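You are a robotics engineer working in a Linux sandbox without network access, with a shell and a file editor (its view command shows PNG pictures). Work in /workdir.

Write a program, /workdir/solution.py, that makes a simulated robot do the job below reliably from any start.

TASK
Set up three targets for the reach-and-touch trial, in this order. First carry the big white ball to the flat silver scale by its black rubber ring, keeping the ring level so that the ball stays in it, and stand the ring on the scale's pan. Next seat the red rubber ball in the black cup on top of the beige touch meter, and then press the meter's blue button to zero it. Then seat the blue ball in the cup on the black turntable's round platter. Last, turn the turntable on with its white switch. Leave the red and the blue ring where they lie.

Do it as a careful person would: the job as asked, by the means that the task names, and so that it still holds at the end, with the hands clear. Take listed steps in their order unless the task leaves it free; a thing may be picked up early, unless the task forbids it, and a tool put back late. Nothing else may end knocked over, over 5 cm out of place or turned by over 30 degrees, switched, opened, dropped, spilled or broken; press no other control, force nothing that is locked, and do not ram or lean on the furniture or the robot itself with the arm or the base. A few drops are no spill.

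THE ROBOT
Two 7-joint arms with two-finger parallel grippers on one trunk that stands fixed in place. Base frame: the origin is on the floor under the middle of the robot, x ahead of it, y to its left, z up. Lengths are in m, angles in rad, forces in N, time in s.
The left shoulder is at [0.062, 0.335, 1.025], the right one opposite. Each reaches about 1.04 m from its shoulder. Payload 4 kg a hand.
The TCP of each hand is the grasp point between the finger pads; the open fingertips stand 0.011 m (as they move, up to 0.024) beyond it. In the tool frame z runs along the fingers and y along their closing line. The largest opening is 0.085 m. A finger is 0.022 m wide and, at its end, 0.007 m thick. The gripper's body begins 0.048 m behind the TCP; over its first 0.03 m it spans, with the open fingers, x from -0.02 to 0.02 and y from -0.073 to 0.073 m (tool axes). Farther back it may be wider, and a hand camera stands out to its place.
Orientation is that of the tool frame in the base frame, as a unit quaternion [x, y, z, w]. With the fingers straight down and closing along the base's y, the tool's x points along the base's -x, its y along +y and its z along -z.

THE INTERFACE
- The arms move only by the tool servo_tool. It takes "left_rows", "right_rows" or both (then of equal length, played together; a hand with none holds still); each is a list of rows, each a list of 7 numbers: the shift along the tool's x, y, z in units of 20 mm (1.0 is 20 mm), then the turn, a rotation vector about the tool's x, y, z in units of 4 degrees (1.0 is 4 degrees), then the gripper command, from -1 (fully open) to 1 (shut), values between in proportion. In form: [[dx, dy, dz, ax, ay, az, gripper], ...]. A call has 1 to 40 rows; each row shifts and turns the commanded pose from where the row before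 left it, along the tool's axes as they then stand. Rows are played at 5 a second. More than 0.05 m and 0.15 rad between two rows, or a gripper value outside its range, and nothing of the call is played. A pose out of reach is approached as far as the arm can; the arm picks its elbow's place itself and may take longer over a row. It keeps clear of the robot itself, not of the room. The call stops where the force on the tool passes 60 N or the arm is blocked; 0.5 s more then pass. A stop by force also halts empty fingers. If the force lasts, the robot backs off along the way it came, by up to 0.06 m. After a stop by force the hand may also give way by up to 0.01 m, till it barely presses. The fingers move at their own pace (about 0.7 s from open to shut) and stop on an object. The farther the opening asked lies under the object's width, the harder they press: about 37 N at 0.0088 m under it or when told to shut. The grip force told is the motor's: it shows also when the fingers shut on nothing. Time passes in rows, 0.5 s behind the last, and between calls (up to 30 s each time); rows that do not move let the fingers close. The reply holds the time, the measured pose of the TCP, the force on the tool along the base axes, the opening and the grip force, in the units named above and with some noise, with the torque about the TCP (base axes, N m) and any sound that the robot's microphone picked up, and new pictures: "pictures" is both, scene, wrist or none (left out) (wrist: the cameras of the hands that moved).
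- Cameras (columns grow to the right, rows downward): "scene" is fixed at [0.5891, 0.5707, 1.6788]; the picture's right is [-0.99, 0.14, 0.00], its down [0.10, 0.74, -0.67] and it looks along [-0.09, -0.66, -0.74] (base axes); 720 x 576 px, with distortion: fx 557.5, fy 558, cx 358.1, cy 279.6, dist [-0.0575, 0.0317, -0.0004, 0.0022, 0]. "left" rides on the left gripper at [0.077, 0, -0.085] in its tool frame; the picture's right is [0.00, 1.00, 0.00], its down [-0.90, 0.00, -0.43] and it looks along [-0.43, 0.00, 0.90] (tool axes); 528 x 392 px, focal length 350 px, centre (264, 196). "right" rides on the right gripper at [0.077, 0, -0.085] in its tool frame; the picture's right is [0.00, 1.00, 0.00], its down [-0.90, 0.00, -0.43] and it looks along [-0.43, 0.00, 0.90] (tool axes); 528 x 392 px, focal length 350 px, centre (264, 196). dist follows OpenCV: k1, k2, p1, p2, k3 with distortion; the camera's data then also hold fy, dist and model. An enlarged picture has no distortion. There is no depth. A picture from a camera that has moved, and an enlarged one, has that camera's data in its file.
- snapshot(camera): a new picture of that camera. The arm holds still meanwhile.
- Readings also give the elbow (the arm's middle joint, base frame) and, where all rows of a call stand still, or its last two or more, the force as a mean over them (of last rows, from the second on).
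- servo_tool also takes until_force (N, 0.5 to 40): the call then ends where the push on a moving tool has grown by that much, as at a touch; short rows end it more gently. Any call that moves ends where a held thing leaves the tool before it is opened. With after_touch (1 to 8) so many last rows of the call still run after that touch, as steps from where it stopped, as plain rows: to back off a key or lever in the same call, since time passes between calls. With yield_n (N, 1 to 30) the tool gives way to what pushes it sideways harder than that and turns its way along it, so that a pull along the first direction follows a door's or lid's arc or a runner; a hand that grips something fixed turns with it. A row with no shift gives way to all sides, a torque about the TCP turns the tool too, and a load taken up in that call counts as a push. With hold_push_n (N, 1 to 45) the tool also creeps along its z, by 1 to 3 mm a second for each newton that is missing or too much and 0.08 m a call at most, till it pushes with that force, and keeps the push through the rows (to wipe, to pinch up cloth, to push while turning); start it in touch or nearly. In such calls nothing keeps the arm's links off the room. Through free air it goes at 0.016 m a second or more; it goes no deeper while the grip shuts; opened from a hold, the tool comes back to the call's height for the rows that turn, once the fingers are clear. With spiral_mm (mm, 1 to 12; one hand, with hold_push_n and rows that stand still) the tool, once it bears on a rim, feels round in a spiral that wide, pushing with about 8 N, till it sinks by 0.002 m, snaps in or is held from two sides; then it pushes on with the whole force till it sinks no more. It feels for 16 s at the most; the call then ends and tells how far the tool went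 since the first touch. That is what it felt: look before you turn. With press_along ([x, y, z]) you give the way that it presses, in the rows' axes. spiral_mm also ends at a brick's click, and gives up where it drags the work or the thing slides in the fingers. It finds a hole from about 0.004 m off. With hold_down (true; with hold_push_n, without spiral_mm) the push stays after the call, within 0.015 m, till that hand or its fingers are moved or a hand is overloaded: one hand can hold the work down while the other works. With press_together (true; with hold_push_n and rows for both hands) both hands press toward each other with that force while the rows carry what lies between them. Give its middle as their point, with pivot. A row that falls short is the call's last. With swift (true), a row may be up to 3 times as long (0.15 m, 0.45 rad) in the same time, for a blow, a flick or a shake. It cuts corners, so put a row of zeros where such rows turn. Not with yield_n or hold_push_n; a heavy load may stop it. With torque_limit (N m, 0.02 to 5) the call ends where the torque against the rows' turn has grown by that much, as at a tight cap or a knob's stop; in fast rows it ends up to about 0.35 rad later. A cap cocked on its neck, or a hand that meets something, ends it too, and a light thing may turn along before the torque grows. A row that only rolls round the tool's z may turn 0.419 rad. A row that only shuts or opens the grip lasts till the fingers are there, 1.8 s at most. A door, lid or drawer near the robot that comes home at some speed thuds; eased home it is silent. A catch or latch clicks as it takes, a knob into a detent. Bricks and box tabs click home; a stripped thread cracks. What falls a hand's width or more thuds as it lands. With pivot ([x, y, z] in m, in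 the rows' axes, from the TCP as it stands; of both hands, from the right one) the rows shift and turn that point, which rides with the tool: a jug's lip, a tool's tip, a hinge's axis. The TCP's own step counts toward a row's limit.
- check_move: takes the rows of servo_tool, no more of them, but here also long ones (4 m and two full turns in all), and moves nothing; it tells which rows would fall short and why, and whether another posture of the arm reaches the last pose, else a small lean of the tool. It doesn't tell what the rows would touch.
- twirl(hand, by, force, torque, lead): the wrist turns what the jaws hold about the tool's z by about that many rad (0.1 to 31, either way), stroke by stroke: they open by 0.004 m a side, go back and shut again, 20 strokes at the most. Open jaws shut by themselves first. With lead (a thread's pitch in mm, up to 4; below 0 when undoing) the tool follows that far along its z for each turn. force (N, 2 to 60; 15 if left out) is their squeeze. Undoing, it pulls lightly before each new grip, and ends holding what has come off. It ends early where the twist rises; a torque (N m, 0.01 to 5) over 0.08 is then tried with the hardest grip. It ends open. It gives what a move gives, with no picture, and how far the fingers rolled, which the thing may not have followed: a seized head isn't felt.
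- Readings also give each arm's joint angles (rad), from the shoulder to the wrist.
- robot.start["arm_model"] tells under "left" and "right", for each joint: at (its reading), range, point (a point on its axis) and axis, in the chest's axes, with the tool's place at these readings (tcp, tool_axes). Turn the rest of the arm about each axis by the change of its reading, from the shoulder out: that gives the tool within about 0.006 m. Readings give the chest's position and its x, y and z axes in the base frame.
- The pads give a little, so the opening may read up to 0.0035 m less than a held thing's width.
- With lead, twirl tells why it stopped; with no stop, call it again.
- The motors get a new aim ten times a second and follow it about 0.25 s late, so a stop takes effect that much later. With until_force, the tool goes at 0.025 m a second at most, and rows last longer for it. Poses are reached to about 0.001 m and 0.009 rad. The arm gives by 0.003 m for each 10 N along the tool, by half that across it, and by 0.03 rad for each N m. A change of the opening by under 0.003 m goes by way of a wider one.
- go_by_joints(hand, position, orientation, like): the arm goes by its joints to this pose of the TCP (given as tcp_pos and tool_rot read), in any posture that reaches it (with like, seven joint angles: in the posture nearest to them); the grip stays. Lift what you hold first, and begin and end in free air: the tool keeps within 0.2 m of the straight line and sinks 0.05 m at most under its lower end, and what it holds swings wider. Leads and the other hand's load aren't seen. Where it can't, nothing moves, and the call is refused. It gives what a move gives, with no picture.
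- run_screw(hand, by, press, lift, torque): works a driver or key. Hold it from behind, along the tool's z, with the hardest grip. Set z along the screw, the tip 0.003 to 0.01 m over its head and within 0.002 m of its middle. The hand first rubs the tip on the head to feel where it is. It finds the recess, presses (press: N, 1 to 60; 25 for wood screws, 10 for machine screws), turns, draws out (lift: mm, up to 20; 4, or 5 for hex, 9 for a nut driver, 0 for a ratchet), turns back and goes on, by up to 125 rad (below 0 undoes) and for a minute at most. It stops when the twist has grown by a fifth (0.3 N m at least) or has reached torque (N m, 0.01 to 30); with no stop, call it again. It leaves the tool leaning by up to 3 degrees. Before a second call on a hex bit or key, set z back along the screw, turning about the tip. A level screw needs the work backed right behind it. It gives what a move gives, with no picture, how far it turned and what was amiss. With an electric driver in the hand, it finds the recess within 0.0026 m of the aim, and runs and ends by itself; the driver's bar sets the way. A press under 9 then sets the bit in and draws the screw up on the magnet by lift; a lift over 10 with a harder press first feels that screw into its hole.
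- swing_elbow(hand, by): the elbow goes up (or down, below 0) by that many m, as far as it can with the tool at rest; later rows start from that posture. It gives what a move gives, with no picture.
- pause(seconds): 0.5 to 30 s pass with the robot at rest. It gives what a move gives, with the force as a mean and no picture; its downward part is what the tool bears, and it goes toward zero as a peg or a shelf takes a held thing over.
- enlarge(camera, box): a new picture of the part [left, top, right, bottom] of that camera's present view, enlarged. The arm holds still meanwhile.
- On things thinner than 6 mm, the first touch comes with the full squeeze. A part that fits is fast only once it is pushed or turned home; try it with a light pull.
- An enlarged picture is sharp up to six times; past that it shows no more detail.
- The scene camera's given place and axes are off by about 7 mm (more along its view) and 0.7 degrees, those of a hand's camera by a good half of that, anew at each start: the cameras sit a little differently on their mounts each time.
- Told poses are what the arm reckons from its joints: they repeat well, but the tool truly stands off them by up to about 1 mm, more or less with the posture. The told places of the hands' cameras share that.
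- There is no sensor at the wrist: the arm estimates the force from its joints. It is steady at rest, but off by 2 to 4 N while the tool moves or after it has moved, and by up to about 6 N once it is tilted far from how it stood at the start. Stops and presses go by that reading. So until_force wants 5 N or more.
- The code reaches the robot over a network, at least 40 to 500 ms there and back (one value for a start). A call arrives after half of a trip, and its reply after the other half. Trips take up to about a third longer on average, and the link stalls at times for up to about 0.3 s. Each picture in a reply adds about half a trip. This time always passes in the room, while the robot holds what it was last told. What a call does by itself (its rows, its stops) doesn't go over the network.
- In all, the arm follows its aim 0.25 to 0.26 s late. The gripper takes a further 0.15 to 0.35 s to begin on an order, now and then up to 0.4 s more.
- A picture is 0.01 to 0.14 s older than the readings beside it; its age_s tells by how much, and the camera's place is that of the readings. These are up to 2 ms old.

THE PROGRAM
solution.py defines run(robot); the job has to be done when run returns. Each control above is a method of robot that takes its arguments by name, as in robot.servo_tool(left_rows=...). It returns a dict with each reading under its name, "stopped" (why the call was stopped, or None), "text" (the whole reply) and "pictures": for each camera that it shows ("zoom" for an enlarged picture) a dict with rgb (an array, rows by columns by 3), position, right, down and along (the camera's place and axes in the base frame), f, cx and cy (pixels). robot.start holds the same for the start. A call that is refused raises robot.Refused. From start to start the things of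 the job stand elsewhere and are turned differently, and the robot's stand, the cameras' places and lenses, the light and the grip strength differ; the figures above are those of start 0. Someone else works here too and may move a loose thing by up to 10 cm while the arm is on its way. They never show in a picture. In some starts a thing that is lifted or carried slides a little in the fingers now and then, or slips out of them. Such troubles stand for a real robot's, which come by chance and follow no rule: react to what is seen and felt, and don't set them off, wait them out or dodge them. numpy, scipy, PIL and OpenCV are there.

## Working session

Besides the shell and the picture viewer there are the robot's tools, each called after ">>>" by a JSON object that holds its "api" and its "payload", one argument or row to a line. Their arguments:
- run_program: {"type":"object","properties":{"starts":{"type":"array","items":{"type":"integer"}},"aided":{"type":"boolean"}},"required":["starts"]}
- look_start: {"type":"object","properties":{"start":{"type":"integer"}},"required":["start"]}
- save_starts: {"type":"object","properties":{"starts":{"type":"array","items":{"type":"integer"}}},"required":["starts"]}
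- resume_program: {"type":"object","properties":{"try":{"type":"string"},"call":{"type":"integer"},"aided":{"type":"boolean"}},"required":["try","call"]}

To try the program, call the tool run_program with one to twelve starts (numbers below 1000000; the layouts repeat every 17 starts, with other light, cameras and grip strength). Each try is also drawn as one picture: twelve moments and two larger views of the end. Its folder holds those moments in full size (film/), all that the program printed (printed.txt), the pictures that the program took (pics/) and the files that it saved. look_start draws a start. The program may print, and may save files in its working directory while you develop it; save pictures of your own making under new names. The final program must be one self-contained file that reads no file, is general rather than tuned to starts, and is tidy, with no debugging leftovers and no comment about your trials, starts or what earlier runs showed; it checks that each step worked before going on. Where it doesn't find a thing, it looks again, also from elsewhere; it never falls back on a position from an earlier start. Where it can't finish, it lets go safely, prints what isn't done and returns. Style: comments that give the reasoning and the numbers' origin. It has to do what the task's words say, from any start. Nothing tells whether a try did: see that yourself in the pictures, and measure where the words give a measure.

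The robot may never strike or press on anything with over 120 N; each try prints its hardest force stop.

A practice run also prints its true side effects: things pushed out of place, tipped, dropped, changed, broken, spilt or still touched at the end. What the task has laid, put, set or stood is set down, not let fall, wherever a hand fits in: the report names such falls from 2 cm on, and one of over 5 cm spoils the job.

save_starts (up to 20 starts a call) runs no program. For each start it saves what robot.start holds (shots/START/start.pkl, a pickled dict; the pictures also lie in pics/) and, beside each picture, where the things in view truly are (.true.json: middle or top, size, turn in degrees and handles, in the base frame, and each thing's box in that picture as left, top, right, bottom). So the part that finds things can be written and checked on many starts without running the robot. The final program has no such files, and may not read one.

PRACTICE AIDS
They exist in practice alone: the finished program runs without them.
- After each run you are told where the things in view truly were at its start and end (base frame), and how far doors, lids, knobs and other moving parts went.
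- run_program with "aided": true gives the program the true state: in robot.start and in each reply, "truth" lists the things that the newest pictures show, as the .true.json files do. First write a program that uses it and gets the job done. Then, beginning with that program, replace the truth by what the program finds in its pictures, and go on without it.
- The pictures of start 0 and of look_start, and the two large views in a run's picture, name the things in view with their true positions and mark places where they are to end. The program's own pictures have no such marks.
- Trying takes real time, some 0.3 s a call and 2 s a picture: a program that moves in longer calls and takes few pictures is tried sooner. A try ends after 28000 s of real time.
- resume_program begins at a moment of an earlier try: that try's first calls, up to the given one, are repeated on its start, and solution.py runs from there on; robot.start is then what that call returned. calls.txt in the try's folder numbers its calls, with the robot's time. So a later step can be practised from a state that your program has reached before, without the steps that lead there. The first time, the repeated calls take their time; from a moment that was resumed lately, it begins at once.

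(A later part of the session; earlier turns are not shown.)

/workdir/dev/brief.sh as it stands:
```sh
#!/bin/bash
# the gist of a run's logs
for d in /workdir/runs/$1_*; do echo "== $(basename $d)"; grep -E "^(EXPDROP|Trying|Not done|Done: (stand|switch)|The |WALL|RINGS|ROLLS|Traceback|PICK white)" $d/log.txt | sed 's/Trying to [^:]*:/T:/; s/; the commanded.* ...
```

>>> {"api": "run_program", "payload": {
  "starts": [153,154,155,156,157,158,159,160],
  "aided": true
}}

```text
start 153: the program ran to its end; ended at 315 s after 150 calls; force stops 0; side effects: none; picture: runs/058_start153/film.png
truly, at the start (base frame, m): rubber ball ring middle [0.76, -0.32, 0.857], turned -90.0 degrees; bench scale pan top [0.538, -0.103, 0.868], turned -90.0 degrees; red ball middle [0.57, -0.28, 0.88], turned -90.0 degrees; touch meter seat top [0.81, -0.07, 0.917], turned -90.0 degrees; zero button middle [0.679, -0.115, 0.909], slid to -0.0 (shut 0.0, open 0.004); blue ball middle [0.53, 0.18, 0.878], turned -90.0 degrees; turntable cup top [0.825, 0.145, 0.914], turned -90.0 degrees; turntable switch middle [0.672, 0.27, 0.905], turned to -25.0 degrees (shut -25.0, open 25.0); rubber ball ring middle [0.53, 0.18, 0.857], turned -90.0 degrees
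truly, at the end (base frame, m): rubber ball ring middle [0.539, -0.099, 0.875], turned -102.0 degrees; red ball middle [0.57, -0.28, 0.88], turned -90.0 degrees; touch meter seat top [0.81, -0.07, 0.917], turned -90.0 degrees; zero button middle [0.679, -0.115, 0.909], slid to -0.0 (shut 0.0, open 0.004); blue ball middle [0.53, 0.18, 0.878], turned -90.0 degrees; turntable cup top [0.825, 0.145, 0.914], turned -90.0 degrees; turntable switch middle [0.672, 0.27, 0.905], turned to -25.0 degrees (shut -25.0, open 25.0); white ball middle [0.539, -0.099, 0.92], turned 80.0 degrees; bench scale middle [0.52, -0.103, 0.859], turned -90.0 degrees; bench scale tare button middle [0.434, -0.158, 0.869], slid to -0.0 (shut 0.0, open 0.002); rubber ball ring middle [0.57, -0.28, 0.857], turned -90.0 degrees; touch meter switch middle [0.683, -0.022, 0.91], turned to 25.0 degrees (shut -25.0, open 25.0); speed dial middle [0.678, 0.12, 0.91], turned to -50.0 degrees (shut -50.0, open 50.0); rubber ball ring middle [0.53, 0.18, 0.857], turned -90.0 degrees; touch meter cup middle [0.81, -0.07, 0.92], slid to 0.0 (shut -0.001, open 0.006); turntable platter middle [0.825, 0.182, 0.906], turned to 0.0 degrees (shut 0.0, open 360.0)
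truly, parts that move: zero button slides from 0 (shut) to 4 (open) mm: -0 at the start, -0 to -0 on the way, -0 at the end; turntable switch turns from -25 (shut) to 25 (open) degrees: -25 at the start, -25 to -25 on the way, -25 at the end; speed dial turns from -50 (shut) to 50 (open) degrees: -50 at the start, -50 to -50 on the way, -50 at the end; touch meter switch turns from -25 (shut) to 25 (open) degrees: 25 at the start, 25 to 25 on the way, 25 at the end; turntable platter turns from 0 (shut) to 360 (open) degrees: 0 at the start, 0 to 0 on the way, 0 at the end; touch meter cup slides from -1 (shut) to 6 (open) mm: 0 at the start, 0 to 0 on the way, 0 at the end; reset button slides from 0 (shut) to 4 (open) mm: -0 at the start, -0 to -0 on the way, -0 at the end; bench scale tare button slides from 0 (shut) to 2 (open) mm: -0 at the start, -0 to -0 on the way, -0 at the end
Trying to stand the white ball's ring on the scale: practice drop

start 154: the program ran to its end; ended at 605 s after 327 calls; force stops 0; side effects: lens was pushed out of place; picture: runs/058_start154/film.png
truly, at the start (base frame, m): rubber ball ring middle [0.71, -0.27, 0.857], turned -90.0 degrees; bench scale pan top [0.488, 0.068, 0.868], turned -90.0 degrees; red ball middle [0.52, -0.23, 0.88], turned -90.0 degrees; touch meter seat top [0.76, -0.02, 0.917], turned -90.0 degrees; zero button middle [0.629, -0.065, 0.909], slid to -0.0 (shut 0.0, open 0.004); blue ball middle [0.48, 0.23, 0.878], turned -90.0 degrees; turntable cup top [0.775, 0.195, 0.914], turned -90.0 degrees; turntable switch middle [0.622, 0.32, 0.905], turned to -25.0 degrees (shut -25.0, open 25.0); rubber ball ring middle [0.48, 0.23, 0.857], turned -90.0 degrees; speed dial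 middle [0.628, 0.17, 0.91], turned to -50.0 degrees (shut -50.0, open 50.0); bench scale middle [0.47, 0.068, 0.859], turned -90.0 degrees; bench scale tare button middle [0.384, 0.013, 0.869], slid to -0.0 (shut 0.0, open 0.002); touch meter switch middle [0.633, 0.028, 0.91], turned to 25.0 degrees (shut -25.0, open 25.0)
truly, at the end (base frame, m): rubber ball ring middle [0.708, -0.271, 0.857], turned -99.0 degrees; bench scale pan top [0.488, 0.068, 0.868], turned -90.0 degrees; red ball middle [0.52, -0.23, 0.88], turned -90.0 degrees; touch meter seat top [0.76, -0.02, 0.917], turned -90.0 degrees; zero button middle [0.629, -0.065, 0.909], slid to -0.0 (shut 0.0, open 0.004); blue ball middle [0.48, 0.23, 0.878], turned -90.0 degrees; turntable cup top [0.775, 0.195, 0.914], turned -90.0 degrees; turntable switch middle [0.622, 0.32, 0.905], turned to -25.0 degrees (shut -25.0, open 25.0); white ball middle [0.925, 0.034, 0.9], turned -126.0 degrees; touch meter cup middle [0.76, -0.02, 0.92], slid to 0.0 (shut -0.001, open 0.006); lens cap middle [0.962, 0.099, 0.902], turned -78.0 degrees; touch meter plug middle [1.048, -0.04, 0.93], turned -90.0 degrees; touch meter cord middle [0.945, -0.025, 0.859]; camera lens middle [0.962, 0.099, 0.878], turned -78.0 degrees; lens cap middle [0.961, 0.149, 0.895], turned -81.0 degrees; camera lens middle [0.961, 0.149, 0.874], turned -81.0 degrees
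truly, parts that move: zero button slides from 0 (shut) to 4 (open) mm: -0 at the start, -0 to -0 on the way, -0 at the end; turntable switch turns from -25 (shut) to 25 (open) degrees: -25 at the start, -25 to -25 on the way, -25 at the end; speed dial turns from -50 (shut) to 50 (open) degrees: -50 at the start, -50 to -50 on the way, -50 at the end; bench scale tare button slides from 0 (shut) to 2 (open) mm: -0 at the start, -0 to -0 on the way, -0 at the end; touch meter switch turns from -25 (shut) to 25 (open) degrees: 25 at the start, 25 to 25 on the way, 25 at the end; turntable platter turns from 0 (shut) to 360 (open) degrees: 0 at the start, 0 to 0 on the way, 0 at the end; touch meter cup slides from -1 (shut) to 6 (open) mm: 0 at the start, 0 to 0 on the way, 0 at the end; reset button slides from 0 (shut) to 4 (open) mm: -0 at the start, -0 to -0 on the way, -0 at the end
Trying to stand the white ball's ring on the scale: the right hand was stopped: stopped in row 9 (right hand): the held thing left the tool; the commanded pose is now the measured one
Trying to stand the white ball's ring on the scale: the right hand was stopped: stopped in row 3 (right hand): the held thing left the tool; the commanded pose is now the measured one
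Trying to stand the white ball's ring on the scale: the right hand was stopped: stopped in row 8 (right hand): the held thing left the tool; the commanded pose is now the measured one
Trying to stand the white ball's ring on the scale: the fingers get no hold on the white ball
Trying to stand the white ball's ring on the scale: the fingers get no hold on the white ball
Trying to stand the white ball's ring on the scale: the fingers get no hold on the white ball
Trying to stand the white ball's ring on the scale: the fingers get no hold on the white ball
Trying to stand the white ball's ring on the scale: the fingers get no hold on the white ball
Not done: stand the white ball's ring on the scale; seat the red ball on the meter; zero the meter; seat the blue ball on the turntable; switch the turntable on

start 155: the program ran to its end; ended at 386 s after 217 calls; force stops 0; side effects: none; picture: runs/058_start155/film.png
truly, at the start (base frame, m): rubber ball ring middle [0.66, -0.37, 0.857], turned -90.0 degrees; bench scale pan top [0.438, -0.075, 0.868], turned -90.0 degrees; red ball middle [0.47, -0.33, 0.88], turned -90.0 degrees; touch meter seat top [0.71, -0.12, 0.917], turned -90.0 degrees; zero button middle [0.579, -0.165, 0.909], slid to -0.0 (shut 0.0, open 0.004); blue ball middle [0.43, 0.13, 0.878], turned -90.0 degrees; turntable cup top [0.725, 0.095, 0.914], turned -90.0 degrees; turntable switch middle [0.572, 0.22, 0.905], turned to -25.0 degrees (shut -25.0, open 25.0); rubber ball ring middle [0.43, 0.13, 0.857], turned -90.0 degrees; speed dial middle [0.578, 0.07, 0.91], turned to -50.0 degrees (shut -50.0, open 50.0); bench scale middle [0.42, -0.075, 0.859], turned -90.0 degrees; bench scale tare button middle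 [0.334, -0.13, 0.869], slid to -0.0 (shut 0.0, open 0.002); touch meter switch middle [0.583, -0.072, 0.91], turned to 25.0 degrees (shut -25.0, open 25.0)
truly, at the end (base frame, m): rubber ball ring middle [0.443, -0.071, 0.875], turned 26.0 degrees; red ball middle [0.47, -0.33, 0.88], turned -90.0 degrees; touch meter seat top [0.71, -0.12, 0.917], turned -90.0 degrees; zero button middle [0.579, -0.165, 0.909], slid to -0.0 (shut 0.0, open 0.004); blue ball middle [0.43, 0.13, 0.878], turned -90.0 degrees; turntable cup top [0.725, 0.095, 0.914], turned -90.0 degrees; turntable switch middle [0.572, 0.22, 0.905], turned to -25.0 degrees (shut -25.0, open 25.0); white ball middle [0.443, -0.071, 0.92], turned 85.0 degrees; touch meter switch middle [0.583, -0.072, 0.91], turned to 25.0 degrees (shut -25.0, open 25.0); bench scale middle [0.42, -0.075, 0.859], turned -90.0 degrees; bench scale tare button middle [0.334, -0.13, 0.869], slid to -0.0 (shut 0.0, open 0.002); rubber ball ring middle [0.43, 0.13, 0.857], turned -90.0 degrees; speed dial middle [0.578, 0.07, 0.91], turned to -50.0 degrees (shut -50.0, open 50.0); rubber ball ring middle [0.47, -0.33, 0.857], turned -90.0 degrees; touch meter cup middle [0.71, -0.12, 0.92], slid to 0.0 (shut -0.001, open 0.006); turntable platter middle [0.725, 0.132, 0.906], turned to 0.0 degrees (shut 0.0, open 360.0)
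truly, parts that move: zero button slides from 0 (shut) to 4 (open) mm: -0 at the start, -0 to -0 on the way, -0 at the end; turntable switch turns from -25 (shut) to 25 (open) degrees: -25 at the start, -25 to -25 on the way, -25 at the end; speed dial turns from -50 (shut) to 50 (open) degrees: -50 at the start, -50 to -50 on the way, -50 at the end; bench scale tare button slides from 0 (shut) to 2 (open) mm: -0 at the start, -0 to -0 on the way, -0 at the end; touch meter switch turns from -25 (shut) to 25 (open) degrees: 25 at the start, 25 to 25 on the way, 25 at the end; turntable platter turns from 0 (shut) to 360 (open) degrees: 0 at the start, 0 to 0 on the way, 0 at the end; touch meter cup slides from -1 (shut) to 6 (open) mm: 0 at the start, 0 to 0 on the way, 0 at the end; roll timer switch turns from -25 (shut) to 25 (open) degrees: -25 at the start, -25 to -25 on the way, -25 at the end
Trying to stand the white ball's ring on the scale: practice drop
Trying to stand the white ball's ring on the scale: the fingers get no hold on the empty ring
Trying to stand the white ball's ring on the scale: the right hand was stopped: stopped in row 10 (right hand): the held thing left the tool; the commanded pose is now the measured one
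Trying to stand the white ball's ring on the scale: the right hand was stopped: stopped in row 8 (right hand): the held thing left the tool; the commanded pose is now the measured one

start 156: the program ran to its end; ended at 335 s after 169 calls; force stops 0; side effects: none; picture: runs/058_start156/film.png
truly, at the start (base frame, m): rubber ball ring middle [0.66, -0.27, 0.857], turned -90.0 degrees; bench scale pan top [0.438, 0.014, 0.868], turned -90.0 degrees; red ball middle [0.47, -0.23, 0.88], turned -90.0 degrees; touch meter seat top [0.71, -0.02, 0.917], turned -90.0 degrees; zero button middle [0.579, -0.065, 0.909], slid to -0.0 (shut 0.0, open 0.004); blue ball middle [0.43, 0.23, 0.878], turned -90.0 degrees; turntable cup top [0.725, 0.195, 0.914], turned -90.0 degrees; turntable switch middle [0.572, 0.32, 0.905], turned to -25.0 degrees (shut -25.0, open 25.0); rubber ball ring middle [0.43, 0.23, 0.857], turned -90.0 degrees; speed dial middle [0.578, 0.17, 0.91], turned to -50.0 degrees (shut -50.0, open 50.0); bench scale middle [0.42, 0.014, 0.859], turned -90.0 degrees; touch meter switch middle [0.583, 0.028, 0.91], turned to 25.0 degrees (shut -25.0, open 25.0); bench scale tare button middle [0.334, -0.041, 0.869], slid to -0.0 (shut 0.0, open 0.002); turntable platter middle [0.725, 0.232, 0.906], turned to 0.0 degrees (shut 0.0, open 360.0)
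truly, at the end (base frame, m): rubber ball ring middle [0.442, 0.011, 0.875], turned 5.0 degrees; red ball middle [0.47, -0.23, 0.88], turned -90.0 degrees; touch meter seat top [0.71, -0.02, 0.917], turned -90.0 degrees; zero button middle [0.579, -0.065, 0.909], slid to -0.0 (shut 0.0, open 0.004); blue ball middle [0.43, 0.23, 0.878], turned -90.0 degrees; turntable cup top [0.725, 0.195, 0.914], turned -90.0 degrees; turntable switch middle [0.572, 0.32, 0.905], turned to -25.0 degrees (shut -25.0, open 25.0); white ball middle [0.442, 0.011, 0.92], turned 59.0 degrees; bench scale middle [0.42, 0.014, 0.859], turned -90.0 degrees; touch meter switch middle [0.583, 0.028, 0.91], turned to 25.0 degrees (shut -25.0, open 25.0); bench scale tare button middle [0.334, -0.041, 0.869], slid to -0.0 (shut 0.0, open 0.002); rubber ball ring middle [0.47, -0.23, 0.857], turned -90.0 degrees; speed dial middle [0.578, 0.17, 0.91], turned to -50.0 degrees (shut -50.0, open 50.0); rubber ball ring middle [0.43, 0.23, 0.857], turned -90.0 degrees; touch meter cup middle [0.71, -0.02, 0.92], slid to 0.0 (shut -0.001, open 0.006); turntable platter middle [0.725, 0.232, 0.906], turned to 0.0 degrees (shut 0.0, open 360.0)
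truly, parts that move: zero button slides from 0 (shut) to 4 (open) mm: -0 at the start, -0 to -0 on the way, -0 at the end; turntable switch turns from -25 (shut) to 25 (open) degrees: -25 at the start, -25 to -25 on the way, -25 at the end; speed dial turns from -50 (shut) to 50 (open) degrees: -50 at the start, -50 to -50 on the way, -50 at the end; touch meter switch turns from -25 (shut) to 25 (open) degrees: 25 at the start, 25 to 25 on the way, 25 at the end; bench scale tare button slides from 0 (shut) to 2 (open) mm: -0 at the start, -0 to -0 on the way, -0 at the end; turntable platter turns from 0 (shut) to 360 (open) degrees: 0 at the start, 0 to 0 on the way, 0 at the end; touch meter cup slides from -1 (shut) to 6 (open) mm: 0 at the start, 0 to 0 on the way, 0 at the end; reset button slides from 0 (shut) to 4 (open) mm: -0 at the start, -0 to -0 on the way, -0 at the end
Trying to stand the white ball's ring on the scale: practice drop

start 157: the program ran to its end; ended at 357 s after 220 calls; force stops 0; side effects: none; picture: runs/058_start157/film.png
truly, at the start (base frame, m): rubber ball ring middle [0.71, -0.32, 0.857], turned -90.0 degrees; bench scale pan top [0.488, -0.14, 0.868], turned -90.0 degrees; red ball middle [0.52, -0.28, 0.88], turned -90.0 degrees; touch meter seat top [0.76, -0.07, 0.917], turned -90.0 degrees; zero button middle [0.629, -0.115, 0.909], slid to -0.0 (shut 0.0, open 0.004); blue ball middle [0.48, 0.18, 0.878], turned -90.0 degrees; turntable cup top [0.775, 0.145, 0.914], turned -90.0 degrees; turntable switch middle [0.622, 0.27, 0.905], turned to -25.0 degrees (shut -25.0, open 25.0); bench scale tare button middle [0.384, -0.195, 0.869], slid to -0.0 (shut 0.0, open 0.002); rubber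 ball ring middle [0.48, 0.18, 0.857], turned -90.0 degrees; bench scale middle [0.47, -0.14, 0.859], turned -90.0 degrees; speed dial middle [0.628, 0.12, 0.91], turned to -50.0 degrees (shut -50.0, open 50.0); rubber ball ring middle [0.52, -0.28, 0.857], turned -90.0 degrees; touch meter switch middle [0.633, -0.022, 0.91], turned to 25.0 degrees (shut -25.0, open 25.0); touch probe middle [0.46, 0.369, 0.86], turned -90.0 degrees; white ball middle [0.71, -0.32, 0.902], turned -90.0 degrees
truly, at the end (base frame, m): rubber ball ring middle [0.71, -0.322, 0.857], turned -104.0 degrees; bench scale pan top [0.488, -0.14, 0.868], turned -90.0 degrees; red ball middle [0.52, -0.28, 0.88], turned -90.0 degrees; touch meter seat top [0.76, -0.07, 0.917], turned -90.0 degrees; zero button middle [0.629, -0.115, 0.909], slid to -0.0 (shut 0.0, open 0.004); blue ball middle [0.48, 0.18, 0.878], turned -90.0 degrees; turntable cup top [0.775, 0.145, 0.914], turned -90.0 degrees; turntable switch middle [0.622, 0.27, 0.905], turned to -25.0 degrees (shut -25.0, open 25.0); white ball middle [0.651, -0.197, 0.9], turned 97.0 degrees; touch meter cup middle [0.76, -0.07, 0.92], slid to 0.0 (shut -0.001, open 0.006); rubber ball ring middle [0.52, -0.28, 0.857], turned -90.0 degrees; touch meter switch middle [0.633, -0.022, 0.91], turned to 25.0 degrees (shut -25.0, open 25.0); bench scale middle [0.47, -0.14, 0.859], turned -90.0 degrees; touch probe middle [0.46, 0.369, 0.86], turned -90.0 degrees; reset button middle [0.73, 0.385, 0.899], slid to -0.0 (shut 0.0, open 0.004); bench scale tare button middle [0.384, -0.195, 0.869], slid to -0.0 (shut 0.0, open 0.002)
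truly, parts that move: zero button slides from 0 (shut) to 4 (open) mm: -0 at the start, -0 to -0 on the way, -0 at the end; turntable switch turns from -25 (shut) to 25 (open) degrees: -25 at the start, -25 to -25 on the way, -25 at the end; bench scale tare button slides from 0 (shut) to 2 (open) mm: -0 at the start, -0 to -0 on the way, -0 at the end; speed dial turns from -50 (shut) to 50 (open) degrees: -50 at the start, -50 to -50 on the way, -50 at the end; touch meter switch turns from -25 (shut) to 25 (open) degrees: 25 at the start, 25 to 25 on the way, 25 at the end; turntable platter turns from 0 (shut) to 360 (open) degrees: 0 at the start, 0 to 0 on the way, 0 at the end; touch meter cup slides from -1 (shut) to 6 (open) mm: 0 at the start, 0 to 0 on the way, 0 at the end; reset button slides from 0 (shut) to 4 (open) mm: -0 at the start, -0 to -0 on the way, -0 at the end
Trying to stand the white ball's ring on the scale: practice drop
Trying to stand the white ball's ring on the scale: the right hand was stopped: stopped in row 10 (right hand): the held thing left the tool; the commanded pose is now the measured one
Trying to stand the white ball's ring on the scale: the right hand was stopped: stopped in row 4 (right hand): the held thing left the tool; the commanded pose is now the measured one
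Trying to stand the white ball's ring on the scale: the right hand was stopped: stopped in row 4 (right hand): the held thing left the tool; the commanded pose is now the measured one
Trying to stand the white ball's ring on the scale: the right hand was stopped: stopped in row 4 (right hand): the held thing left the tool; the commanded pose is now the measured one
Trying to stand the white ball's ring on the scale: the right hand was stopped: stopped in row 5 (right hand): the held thing left the tool; the commanded pose is now the measured one
Trying to stand the white ball's ring on the scale: the right hand was stopped: stopped in row 4 (right hand): the held thing left the tool; the commanded pose is now the measured one
Trying to stand the white ball's ring on the scale: the white ball isn't where it was
Not done: stand the white ball's ring on the scale; seat the red ball on the meter; zero the meter; seat the blue ball on the turntable; switch the turntable on

start 158: the program ran to its end; ended at 302 s after 141 calls; force stops 0; side effects: none; picture: runs/058_start158/film.png
truly, at the start (base frame, m): rubber ball ring middle [0.66, -0.27, 0.857], turned -90.0 degrees; bench scale pan top [0.438, 0.086, 0.868], turned -90.0 degrees; red ball middle [0.47, -0.23, 0.88], turned -90.0 degrees; touch meter seat top [0.71, -0.02, 0.917], turned -90.0 degrees; zero button middle [0.579, -0.065, 0.909], slid to -0.0 (shut 0.0, open 0.004); blue ball middle [0.43, 0.23, 0.878], turned -90.0 degrees; turntable cup top [0.725, 0.195, 0.914], turned -90.0 degrees; turntable switch middle [0.572, 0.32, 0.905], turned to -25.0 degrees (shut -25.0, open 25.0); rubber ball ring middle [0.43, 0.23, 0.857], turned -90.0 degrees; speed dial middle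 [0.578, 0.17, 0.91], turned to -50.0 degrees (shut -50.0, open 50.0); bench scale middle [0.42, 0.086, 0.859], turned -90.0 degrees; bench scale tare button middle [0.334, 0.031, 0.869], slid to -0.0 (shut 0.0, open 0.002); touch meter switch middle [0.583, 0.028, 0.91], turned to 25.0 degrees (shut -25.0, open 25.0); turntable platter middle [0.725, 0.232, 0.906], turned to 0.0 degrees (shut 0.0, open 360.0); reset button middle [0.68, 0.435, 0.899], slid to -0.0 (shut 0.0, open 0.004); rubber ball ring middle [0.47, -0.23, 0.857], turned -90.0 degrees
truly, at the end (base frame, m): rubber ball ring middle [0.439, 0.083, 0.875], turned -13.0 degrees; red ball middle [0.47, -0.23, 0.88], turned -90.0 degrees; touch meter seat top [0.71, -0.02, 0.917], turned -90.0 degrees; zero button middle [0.579, -0.065, 0.909], slid to -0.0 (shut 0.0, open 0.004); blue ball middle [0.43, 0.23, 0.878], turned -90.0 degrees; turntable cup top [0.725, 0.195, 0.914], turned -90.0 degrees; turntable switch middle [0.572, 0.32, 0.905], turned to -25.0 degrees (shut -25.0, open 25.0); white ball middle [0.439, 0.083, 0.92], turned 62.0 degrees; touch meter switch middle [0.583, 0.028, 0.91], turned to 25.0 degrees (shut -25.0, open 25.0); bench scale middle [0.42, 0.086, 0.859], turned -90.0 degrees; bench scale tare button middle [0.334, 0.031, 0.869], slid to -0.0 (shut 0.0, open 0.002); speed dial middle [0.578, 0.17, 0.91], turned to -50.0 degrees (shut -50.0, open 50.0); rubber ball ring middle [0.43, 0.23, 0.857], turned -90.0 degrees; touch meter cup middle [0.71, -0.02, 0.92], slid to 0.0 (shut -0.001, open 0.006); rubber ball ring middle [0.47, -0.23, 0.857], turned -90.0 degrees; turntable platter middle [0.725, 0.232, 0.906], turned to 0.0 degrees (shut 0.0, open 360.0)
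truly, parts that move: zero button slides from 0 (shut) to 4 (open) mm: -0 at the start, -0 to -0 on the way, -0 at the end; turntable switch turns from -25 (shut) to 25 (open) degrees: -25 at the start, -25 to -25 on the way, -25 at the end; speed dial turns from -50 (shut) to 50 (open) degrees: -50 at the start, -50 to -50 on the way, -50 at the end; bench scale tare button slides from 0 (shut) to 2 (open) mm: -0 at the start, -0 to -0 on the way, -0 at the end; touch meter switch turns from -25 (shut) to 25 (open) degrees: 25 at the start, 25 to 25 on the way, 25 at the end; turntable platter turns from 0 (shut) to 360 (open) degrees: 0 at the start, 0 to 0 on the way, 0 at the end; reset button slides from 0 (shut) to 4 (open) mm: -0 at the start, -0 to -0 on the way, -0 at the end; touch meter cup slides from -1 (shut) to 6 (open) mm: 0 at the start, 0 to 0 on the way, 0 at the end
Trying to stand the white ball's ring on the scale: practice drop

start 159: the program ran to its end; ended at 383 s after 227 calls; force stops 0; side effects: ball ring tipped; picture: runs/058_start159/film.png
truly, at the start (base frame, m): rubber ball ring middle [0.76, -0.27, 0.857], turned -90.0 degrees; bench scale pan top [0.538, 0.022, 0.868], turned -90.0 degrees; red ball middle [0.57, -0.23, 0.88], turned -90.0 degrees; touch meter seat top [0.81, -0.02, 0.917], turned -90.0 degrees; zero button middle [0.679, -0.065, 0.909], slid to -0.0 (shut 0.0, open 0.004); blue ball middle [0.53, 0.23, 0.878], turned -90.0 degrees; turntable cup top [0.825, 0.195, 0.914], turned -90.0 degrees; turntable switch middle [0.672, 0.32, 0.905], turned to -25.0 degrees (shut -25.0, open 25.0); bench scale tare button middle [0.434, -0.033, 0.869], slid to -0.0 (shut 0.0, open 0.002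); bench scale middle [0.52, 0.022, 0.859], turned -90.0 degrees; rubber ball ring middle [0.53, 0.23, 0.857], turned -90.0 degrees; speed dial middle [0.678, 0.17, 0.91], turned to -50.0 degrees (shut -50.0, open 50.0); touch meter switch middle [0.683, 0.028, 0.91], turned to 25.0 degrees (shut -25.0, open 25.0)
truly, at the end (base frame, m): rubber ball ring middle [0.944, -0.184, 0.857], turned 136.0 degrees; bench scale pan top [0.538, 0.022, 0.868], turned -90.0 degrees; red ball middle [0.57, -0.23, 0.88], turned -90.0 degrees; touch meter seat top [0.81, -0.02, 0.917], turned -90.0 degrees; zero button middle [0.679, -0.065, 0.909], slid to -0.0 (shut 0.0, open 0.004); blue ball middle [0.53, 0.23, 0.878], turned -90.0 degrees; turntable switch middle [0.672, 0.32, 0.905], turned to -25.0 degrees (shut -25.0, open 25.0); white ball middle [0.944, -0.184, 0.909], turned 92.0 degrees; touch meter cup middle [0.81, -0.02, 0.92], slid to 0.0 (shut -0.001, open 0.006); touch meter cord middle [0.995, -0.025, 0.859]; touch meter switch middle [0.683, 0.028, 0.91], turned to 25.0 degrees (shut -25.0, open 25.0); lens cap middle [0.97, 0.055, 0.902], turned -88.0 degrees; touch meter plug middle [1.098, -0.04, 0.93], turned -90.0 degrees; camera lens middle [0.97, 0.055, 0.877], turned -88.0 degrees; roll timer switch middle [0.773, 0.505, 0.9], turned to -25.0 degrees (shut -25.0, open 25.0); reset button middle [0.78, 0.435, 0.899], slid to -0.0 (shut 0.0, open 0.004)
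truly, parts that move: zero button slides from 0 (shut) to 4 (open) mm: -0 at the start, -0 to -0 on the way, -0 at the end; turntable switch turns from -25 (shut) to 25 (open) degrees: -25 at the start, -25 to -25 on the way, -25 at the end; bench scale tare button slides from 0 (shut) to 2 (open) mm: -0 at the start, -0 to -0 on the way, -0 at the end; speed dial turns from -50 (shut) to 50 (open) degrees: -50 at the start, -50 to -50 on the way, -50 at the end; touch meter switch turns from -25 (shut) to 25 (open) degrees: 25 at the start, 25 to 25 on the way, 25 at the end; turntable platter turns from 0 (shut) to 360 (open) degrees: 0 at the start, 0 to 0 on the way, 0 at the end; touch meter cup slides from -1 (shut) to 6 (open) mm: 0 at the start, 0 to 0 on the way, 0 at the end; reset button slides from 0 (shut) to 4 (open) mm: -0 at the start, -0 to -0 on the way, -0 at the end
Trying to stand the white ball's ring on the scale: practice drop
Trying to stand the white ball's ring on the scale: the right hand was stopped: the pose is out of reach
Trying to stand the white ball's ring on the scale: the right hand was stopped: the pose is out of reach
The right hand isn't clear: the right hand was stopped: stopped in row 11 (right hand): the held thing left the tool; the commanded pose is now the measured one
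Trying to stand the white ball's ring on the scale: the fingers get no hold on the white ball
Trying to stand the white ball's ring on the scale: the ring under the white ball can't be made out
Trying to stand the white ball's ring on the scale: the ring under the white ball can't be made out
Trying to stand the white ball's ring on the scale: the ring under the white ball can't be made out
Trying to stand the white ball's ring on the scale: the ring under the white ball can't be made out
Not done: stand the white ball's ring on the scale; seat the red ball on the meter; zero the meter; seat the blue ball on the turntable; switch the turntable on

start 160: the program ran to its end; ended at 288 s after 142 calls; force stops 0; side effects: none; picture: runs/058_start160/film.png
truly, at the start (base frame, m): rubber ball ring middle [0.71, -0.32, 0.857], turned -90.0 degrees; bench scale pan top [0.488, -0.131, 0.868], turned -90.0 degrees; red ball middle [0.52, -0.28, 0.88], turned -90.0 degrees; touch meter seat top [0.76, -0.07, 0.917], turned -90.0 degrees; zero button middle [0.629, -0.115, 0.909], slid to -0.0 (shut 0.0, open 0.004); blue ball middle [0.48, 0.18, 0.878], turned -90.0 degrees; turntable cup top [0.775, 0.145, 0.914], turned -90.0 degrees; turntable switch middle [0.622, 0.27, 0.905], turned to -25.0 degrees (shut -25.0, open 25.0); rubber ball ring middle [0.48, 0.18, 0.857], turned -90.0 degrees; speed dial middle [0.628, 0.12, 0.91], turned to -50.0 degrees (shut -50.0, open 50.0); touch meter switch middle [0.633, -0.022, 0.91], turned to 25.0 degrees (shut -25.0, open 25.0); touch probe middle [0.46, 0.378, 0.86], turned -90.0 degrees; bench scale middle [0.47, -0.131, 0.859], turned -90.0 degrees; turntable platter middle [0.775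, 0.182, 0.906], turned to 0.0 degrees (shut 0.0, open 360.0); bench scale tare button middle [0.384, -0.186, 0.869], slid to -0.0 (shut 0.0, open 0.002)
truly, at the end (base frame, m): rubber ball ring middle [0.491, -0.128, 0.875], turned -26.0 degrees; red ball middle [0.52, -0.28, 0.88], turned -90.0 degrees; touch meter seat top [0.76, -0.07, 0.917], turned -90.0 degrees; zero button middle [0.629, -0.115, 0.909], slid to -0.0 (shut 0.0, open 0.004); blue ball middle [0.48, 0.18, 0.878], turned -90.0 degrees; turntable cup top [0.775, 0.145, 0.914], turned -90.0 degrees; turntable switch middle [0.622, 0.27, 0.905], turned to -25.0 degrees (shut -25.0, open 25.0); white ball middle [0.491, -0.128, 0.92], turned 31.0 degrees; bench scale tare button middle [0.384, -0.186, 0.869], slid to -0.0 (shut 0.0, open 0.002); bench scale middle [0.47, -0.131, 0.859], turned -90.0 degrees; rubber ball ring middle [0.52, -0.28, 0.857], turned -90.0 degrees; touch meter switch middle [0.633, -0.022, 0.91], turned to 25.0 degrees (shut -25.0, open 25.0); speed dial middle [0.628, 0.12, 0.91], turned to -50.0 degrees (shut -50.0, open 50.0); rubber ball ring middle [0.48, 0.18, 0.857], turned -90.0 degrees; touch meter cup middle [0.76, -0.07, 0.92], slid to 0.0 (shut -0.001, open 0.006); turntable platter middle [0.775, 0.182, 0.906], turned to 0.0 degrees (shut 0.0, open 360.0)
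truly, parts that move: zero button slides from 0 (shut) to 4 (open) mm: -0 at the start, -0 to -0 on the way, -0 at the end; turntable switch turns from -25 (shut) to 25 (open) degrees: -25 at the start, -25 to -25 on the way, -25 at the end; speed dial turns from -50 (shut) to 50 (open) degrees: -50 at the start, -50 to -50 on the way, -50 at the end; touch meter switch turns from -25 (shut) to 25 (open) degrees: 25 at the start, 25 to 25 on the way, 25 at the end; turntable platter turns from 0 (shut) to 360 (open) degrees: 0 at the start, 0 to 0 on the way, 0 at the end; bench scale tare button slides from 0 (shut) to 2 (open) mm: -0 at the start, -0 to -0 on the way, -0 at the end; touch meter cup slides from -1 (shut) to 6 (open) mm: 0 at the start, 0 to 0 on the way, 0 at the end; roll timer switch turns from -25 (shut) to 25 (open) degrees: -25 at the start, -25 to -25 on the way, -25 at the end
Trying to stand the white ball's ring on the scale: practice drop
```

```bash
cd /workdir && dev/brief.sh 058 | grep -v "switch the"
```

```text
== 058_start153
EXPDROP white 0.35 [ 0.6777 -0.261   0.9354] 73
T: practice drop
RINGS [ 0.8269 -0.2083  0.8989] [([ 0.6785, -0.2518,  0.857 ])]
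ROLLS 0.0112 [ 0.9932 -0.1729  0.85  ] 12.000000000000002 0.17 52
WALL 0.0163 36.7
RINGS [ 0.8267 -0.2082  0.8986] [([ 0.7543, -0.3242,  0.857 ])]
ROLLS 0.0111 [ 0.993  -0.1728  0.85  ] 12.000000000000002 0.17 52
PICK white [ 0.8266 -0.2082  0.9   ] [-0.0005 -0.0002  0.0355] 0.0858 29.6
RINGS [ 0.7626 -0.3178  0.8997] []
RINGS [ 0.7626 -0.3178  0.8997] []
RINGS [ 0.7626 -0.3178  0.8997] []
Done: stand the white ball's ring on the scale
== 058_start154
T: the right hand was stopped: stopped in row 9 (right hand): the held thing left the tool
RINGS [ 0.7302 -0.1533  0.8998] [([ 0.7073, -0.3128,  0.857 ])]
ROLLS 0.0057 [ 0.83   -0.1585  0.85  ] -3.000000000000027 0.09999999999999999 72
WALL 0.0161 42.9
RINGS [ 0.7298 -0.1534  0.8996] []
RINGS [ 0.7298 -0.1534  0.8996] [([ 0.831 , -0.1574,  0.857 ])]
ROLLS 0.0066 [ 0.831  -0.1574  0.85  ] -2.2363530978408286 0.10127888494489476 72
RINGS [ 0.842  -0.1597  0.9024] []
RINGS [ 0.842  -0.1597  0.9024] []
RINGS [ 0.842  -0.1597  0.9024] []
T: the right hand was stopped: stopped in row 3 (right hand): the held thing left the tool
RINGS [0.8697 0.0017 0.901 ] [([ 0.8046, -0.1379,  0.857 ])]
WALL 0.0173 42.6
T: the right hand was stopped: stopped in row 8 (right hand): the held thing left the tool
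RINGS [0.8702 0.002  0.9003] [([ 0.7981, -0.1412,  0.857 ])]
WALL 0.0163 42.4
RINGS [0.8699 0.0023 0.9008] [([ 0.7087, -0.2701,  0.857 ])]
PICK white [0.8697 0.0019 0.9   ] [-0.0038 -0.0004  0.0392] 0.0792 7.2
PICK white [0.8697 0.0019 0.9   ] [-0.0014  0.0021  0.0365] 0.0808 19.3
PICK white [0.8697 0.0019 0.9   ] [-0.0015  0.0001  0.033 ] 0.0785 2.2
T: the fingers get no hold on the white ball
RINGS [0.8816 0.0062 0.901 ] [([ 0.7087, -0.2699,  0.857 ])]
PICK white [0.8822 0.006  0.9   ] [-0.005  -0.0003  0.0408] 0.0764 0.1
PICK white [0.8822 0.006  0.9   ] [-0.0031 -0.0005  0.0358] 0.0796 5.9
PICK white [0.8822 0.006  0.9   ] [-0.0041  0.0001  0.0346] 0.0788 4.6
T: the fingers get no hold on the white ball
RINGS [0.8928 0.0108 0.9004] [([ 0.7086, -0.2702,  0.857 ])]
PICK white [0.893  0.0106 0.9   ] [-0.0077 -0.0021  0.0418] 0.0772 0.1
PICK white [0.893  0.0106 0.9   ] [-0.0003 -0.0006  0.0339] 0.0775 1.9
PICK white [0.893  0.0106 0.9   ] [-0.002  -0.0011  0.0315] 0.078 2.3
T: the fingers get no hold on the white ball
RINGS [0.9046 0.019  0.9008] [([ 0.7088, -0.2702,  0.857 ])]
PICK white [0.9046 0.0189 0.9   ] [-0.0053 -0.0006  0.0388] 0.076 3.1
PICK white [0.9046 0.0189 0.9   ] [-0.0017  0.0006  0.0351] 0.078 2.0
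PICK white [0.9046 0.0189 0.9   ] [-0.0012 -0.0012  0.0326] 0.0785 2.4
T: the fingers get no hold on the white ball
RINGS [0.9151 0.0265 0.9006] [([ 0.7087, -0.2702,  0.857 ])]
PICK white [0.9153 0.0263 0.9   ] [-0.004  -0.001   0.0379] 0.078 2.1
PICK white [0.9153 0.0263 0.9   ] [-0.0027 -0.0011  0.0354] 0.0785 3.2
PICK white [0.9153 0.0263 0.9   ] [-0.0025 -0.0003  0.0335] 0.078 2.9
T: the fingers get no hold on the white ball
Not done: stand the white ball's ring on the scale; seat the red ball on the meter; zero the meter; seat the blue ball on the turn
== 058_start155
EXPDROP white 0.0 [ 0.6594 -0.3892  0.9492] 85
T: practice drop
RINGS [ 0.644  -0.2586  0.9002] [([ 0.667 , -0.3858,  0.857 ])]
ROLLS 0.0067 [ 0.7428 -0.2743  0.85  ] -9.000000000000012 0.09999999999999999 72
WALL 0.0043 0.0
T: the fingers get no hold on the empty ring
RINGS [ 0.6438 -0.2588  0.9002] [([ 0.5905, -0.3585,  0.857 ])]
ROLLS 0.0041 [ 0.7416 -0.2796  0.85  ] -12.000000000000027 0.09999999999999996 72
WALL 0.0161 30.8
RINGS [ 0.6437 -0.2583  0.8999] [([ 0.747 , -0.2923,  0.857 ])]
ROLLS 0.0063 [ 0.7425 -0.2739  0.85  ] -9.000000000000012 0.09999999999999999 72
WALL 0.0161 30.6
T: the right hand was stopped: stopped in row 10 (right hand): the held thing left the tool
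RINGS [ 0.6437 -0.2585  0.9003] [([ 0.743 , -0.2958,  0.857 ])]
ROLLS 0.0065 [ 0.7425 -0.2741  0.85  ] -9.000000000000012 0.09999999999999999 72
WALL 0.0175 30.7
T: the right hand was stopped: stopped in row 8 (right hand): the held thing left the tool
RINGS [ 0.6437 -0.2582  0.9004] [([ 0.742 , -0.3007,  0.857 ])]
ROLLS 0.0063 [ 0.7425 -0.2739  0.85  ] -9.000000000000012 0.09999999999999999 72
WALL 0.018 30.9
RINGS [ 0.6437 -0.2584  0.9002] [([ 0.7541, -0.2865,  0.857 ])]
ROLLS 0.005 [ 0.7541 -0.2865  0.85  ] -14.285242101709233 0.11395978305538443 72
RINGS [ 0.7654 -0.2782  0.902 ] []
RINGS [ 0.7654 -0.2782  0.902 ] []
RINGS [ 0.7654 -0.2782  0.902 ] []
Done: stand the white ball's ring on the scale
== 058_start156
EXPDROP white 0.0 [ 0.661  -0.2895  0.9492] 90
T: practice drop
RINGS [ 0.6567 -0.1585  0.9003] [([ 0.6561, -0.2895,  0.857 ])]
ROLLS 0.0056 [ 0.7561 -0.1689  0.85  ] -6.0000000000000036 0.09999999999999999 72
WALL 0.0189 29.7
RINGS [ 0.6567 -0.1586  0.9002] [([ 0.7604, -0.1806,  0.857 ])]
ROLLS 0.0013 [ 0.7604 -0.1806  0.85  ] -11.975984585097557 0.10597224279097528 72
RINGS [ 0.7621 -0.1813  0.9142] []
RINGS [ 0.7621 -0.1813  0.9142] []
RINGS [ 0.7621 -0.1813  0.9142] [([ 0.7992, -0.1745,  0.857 ])]
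ROLLS 0.0399 [ 0.7992 -0.1745  0.85  ] 10.379921092711513 0.03774534687813887 72
RINGS [ 0.8008 -0.1736  0.9027] []
RINGS [ 0.8008 -0.1736  0.9027] []
RINGS [ 0.8008 -0.1736  0.9027] []
Done: stand the white ball's ring on the scale
== 058_start157
EXPDROP white 0.22 [ 0.6562 -0.3008  0.9291] 77
T: practice drop
RINGS [ 0.6559 -0.2005  0.9001] [([ 0.6595, -0.2862,  0.857 ])]
ROLLS 0.0042 [ 0.825  -0.2182  0.85  ] -5.999999999999999 0.17 72
WALL 0.0168 37.0
T: the right hand was stopped: stopped in row 10 (right hand): the held thing left the tool
RINGS [ 0.6552 -0.1991  0.9001] [([ 0.6597, -0.2951,  0.857 ])]
WALL 0.016 36.8
RINGS [ 0.6552 -0.199   0.8999] [([ 0.7131, -0.3335,  0.857 ])]
PICK white [ 0.6553 -0.1986  0.9   ] [-0.0021 -0.0008  0.0388] 0.0815 20.1
PICK white [ 0.6553 -0.1986  0.9   ] [-0.0003  0.0008  0.0333] 0.086 34.2
T: the right hand was stopped: stopped in row 4 (right hand): the held thing left the tool
RINGS [ 0.6568 -0.1963  0.8999] [([ 0.713, -0.333,  0.857]), ([ 0.6915, -0.274 ,  0.857 ])]
PICK white [ 0.657  -0.1963  0.9   ] [-0.0014 -0.0005  0.0381] 0.0823 20.8
PICK white [ 0.657  -0.1963  0.9   ] [-0.0005 -0.0006  0.0337] 0.086 34.1
T: the right hand was stopped: stopped in row 4 (right hand): the held thing left the tool
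RINGS [ 0.6548 -0.1964  0.8995] [([ 0.7135, -0.3323,  0.857 ])]
PICK white [ 0.6547 -0.1958  0.9   ] [-0.0001 -0.0003  0.038 ] 0.0829 22.1
PICK white [ 0.6547 -0.1958  0.9   ] [-0.0003 -0.0005  0.0337] 0.086 34.9
T: the right hand was stopped: stopped in row 4 (right hand): the held thing left the tool
RINGS [ 0.6533 -0.1961  0.8996] [([ 0.7083, -0.3324,  0.857 ])]
PICK white [ 0.6536 -0.1954  0.9   ] [-0.0008 -0.0015  0.039 ] 0.0815 14.7
PICK white [ 0.6536 -0.1954  0.9   ] [-0.0003 -0.0009  0.0337] 0.0865 35.2
T: the right hand was stopped: stopped in row 5 (right hand): the held thing left the tool
RINGS [ 0.651  -0.1965  0.8998] [([ 0.716 , -0.3311,  0.857 ])]
PICK white [ 0.6509 -0.1958  0.9   ] [-0.0008 -0.0002  0.0381] 0.0829 23.7
PICK white [ 0.6509 -0.1958  0.9   ] [ 0.0001 -0.0006  0.0336] 0.086 34.3
T: the right hand was stopped: stopped in row 4 (right hand): the held thing left the tool
RINGS [ 0.6497 -0.1974  0.8999] []
RINGS [ 0.6497 -0.1974  0.8999] [([ 0.7081, -0.3232,  0.857 ])]
T: the white ball isn't where it was
Not done: stand the white ball's ring on the scale; seat the red ball on the meter; zero the meter; seat the blue ball on the turn
== 058_start158
EXPDROP white 0.07 [ 0.6446 -0.2635  0.9499] 90
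T: practice drop
RINGS [ 0.6384 -0.1563  0.9007] [([ 0.645 , -0.2699,  0.857 ])]
ROLLS 0.0055 [ 0.7372 -0.172   0.85  ] -9.000000000000012 0.09999999999999999 72
WALL 0.0179 28.7
RINGS [ 0.6387 -0.1563  0.9005] [([ 0.7413, -0.1758,  0.857 ])]
ROLLS 0.0047 [ 0.7413 -0.1758  0.85  ] -10.756465423755055 0.10449890983817385 72
RINGS [ 0.7507 -0.1741  0.9021] []
RINGS [ 0.7507 -0.1741  0.9021] []
RINGS [ 0.7507 -0.1741  0.9021] []
Done: stand the white ball's ring on the scale
== 058_start159
EXPDROP white 0.09 [ 0.7355 -0.2637  0.9498] 75
T: practice drop
RINGS [ 0.8048 -0.1597  0.8996] [([ 0.7274, -0.2706,  0.857 ])]
ROLLS 0.0058 [ 0.9332 -0.18    0.85  ] -9.00000000000001 0.13 62
WALL 0.0188 30.2
T: the right hand was stopped: the pose is out of reach
RINGS [ 0.8047 -0.1599  0.9002] [([ 0.7229, -0.2692,  0.857 ])]
ROLLS 0.006 [ 0.9331 -0.1803  0.85  ] -9.00000000000001 0.13 62
WALL 0.0165 30.7
T: the right hand was stopped: the pose is out of reach
The right hand isn't clear: the right hand was stopped: stopped in row 11 (right hand): the held thing left the tool
RINGS [ 0.8049 -0.1597  0.8997] [([ 0.8038, -0.3878,  0.857 ]), ([ 0.6276, -0.4007,  0.857 ])]
ROLLS 0.0058 [ 0.9333 -0.18    0.85  ] -9.00000000000001 0.13 62
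WALL 0.0188 31.2
RINGS [ 0.8046 -0.1597  0.8997] [([ 0.9318, -0.1818,  0.857 ])]
ROLLS 0.0049 [ 0.9318 -0.1818  0.85  ] -9.847741226499748 0.12909970194906628 62
RINGS [ 0.9415 -0.1826  0.9084] []
RINGS [ 0.9415 -0.1826  0.9084] [([ 0.9239, -0.1793,  0.857 ])]
PICK white [ 0.939  -0.1837  0.914 ] [-0.0012  0.0001  0.0353] 0.0795 9.0
PICK white [ 0.939  -0.1837  0.914 ] [-0.0014 -0.0002  0.0352] 0.0787 11.8
PICK white [ 0.939  -0.1837  0.914 ] [-0.0003 -0.0005  0.0312] 0.0823 18.6
T: the fingers get no hold on the white ball
RINGS [ 0.9436 -0.1822  0.9087] []
RINGS [ 0.9436 -0.1822  0.9087] []
RINGS [ 0.9436 -0.1822  0.9087] []
T: the ring under the white ball can't be made out
RINGS [ 0.9435 -0.183   0.9087] []
RINGS [ 0.9435 -0.183   0.9087] []
RINGS [ 0.9435 -0.183   0.9087] []
T: the ring under the white ball can't be made out
RINGS [ 0.9434 -0.1826  0.909 ] []
RINGS [ 0.9434 -0.1826  0.909 ] []
RINGS [ 0.9434 -0.1826  0.909 ] []
T: the ring under the white ball can't be made out
RINGS [ 0.9436 -0.1826  0.9088] []
RINGS [ 0.9436 -0.1826  0.9088] []
RINGS [ 0.9436 -0.1826  0.9088] []
T: the ring under the white ball can't be made out
Not done: stand the white ball's ring on the scale; seat the red ball on the meter; zero the meter; seat the blue ball on the turn
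== 058_start160
EXPDROP white 0.21 [ 0.6598 -0.2991  0.9343] 77
T: practice drop
RINGS [ 0.6877 -0.2037  0.9004] [([ 0.6605, -0.2897,  0.857 ])]
ROLLS 0.0063 [ 0.7876 -0.209   0.85  ] -3.000000000000027 0.09999999999999999 72
WALL 0.0175 33.9
RINGS [ 0.6878 -0.2038  0.8999] [([ 0.7941, -0.2211,  0.857 ]), ([ 0.8093, -0.1663,  0.857 ])]
ROLLS 0.0015 [ 0.7941 -0.2211  0.85  ] -9.25868474794937 0.10773024152954742 72
RINGS [ 0.8014 -0.2129  0.9026] []
RINGS [ 0.8014 -0.2129  0.9026] []
RINGS [ 0.8014 -0.2129  0.9026] []
Done: stand the white ball's ring on the scale
```

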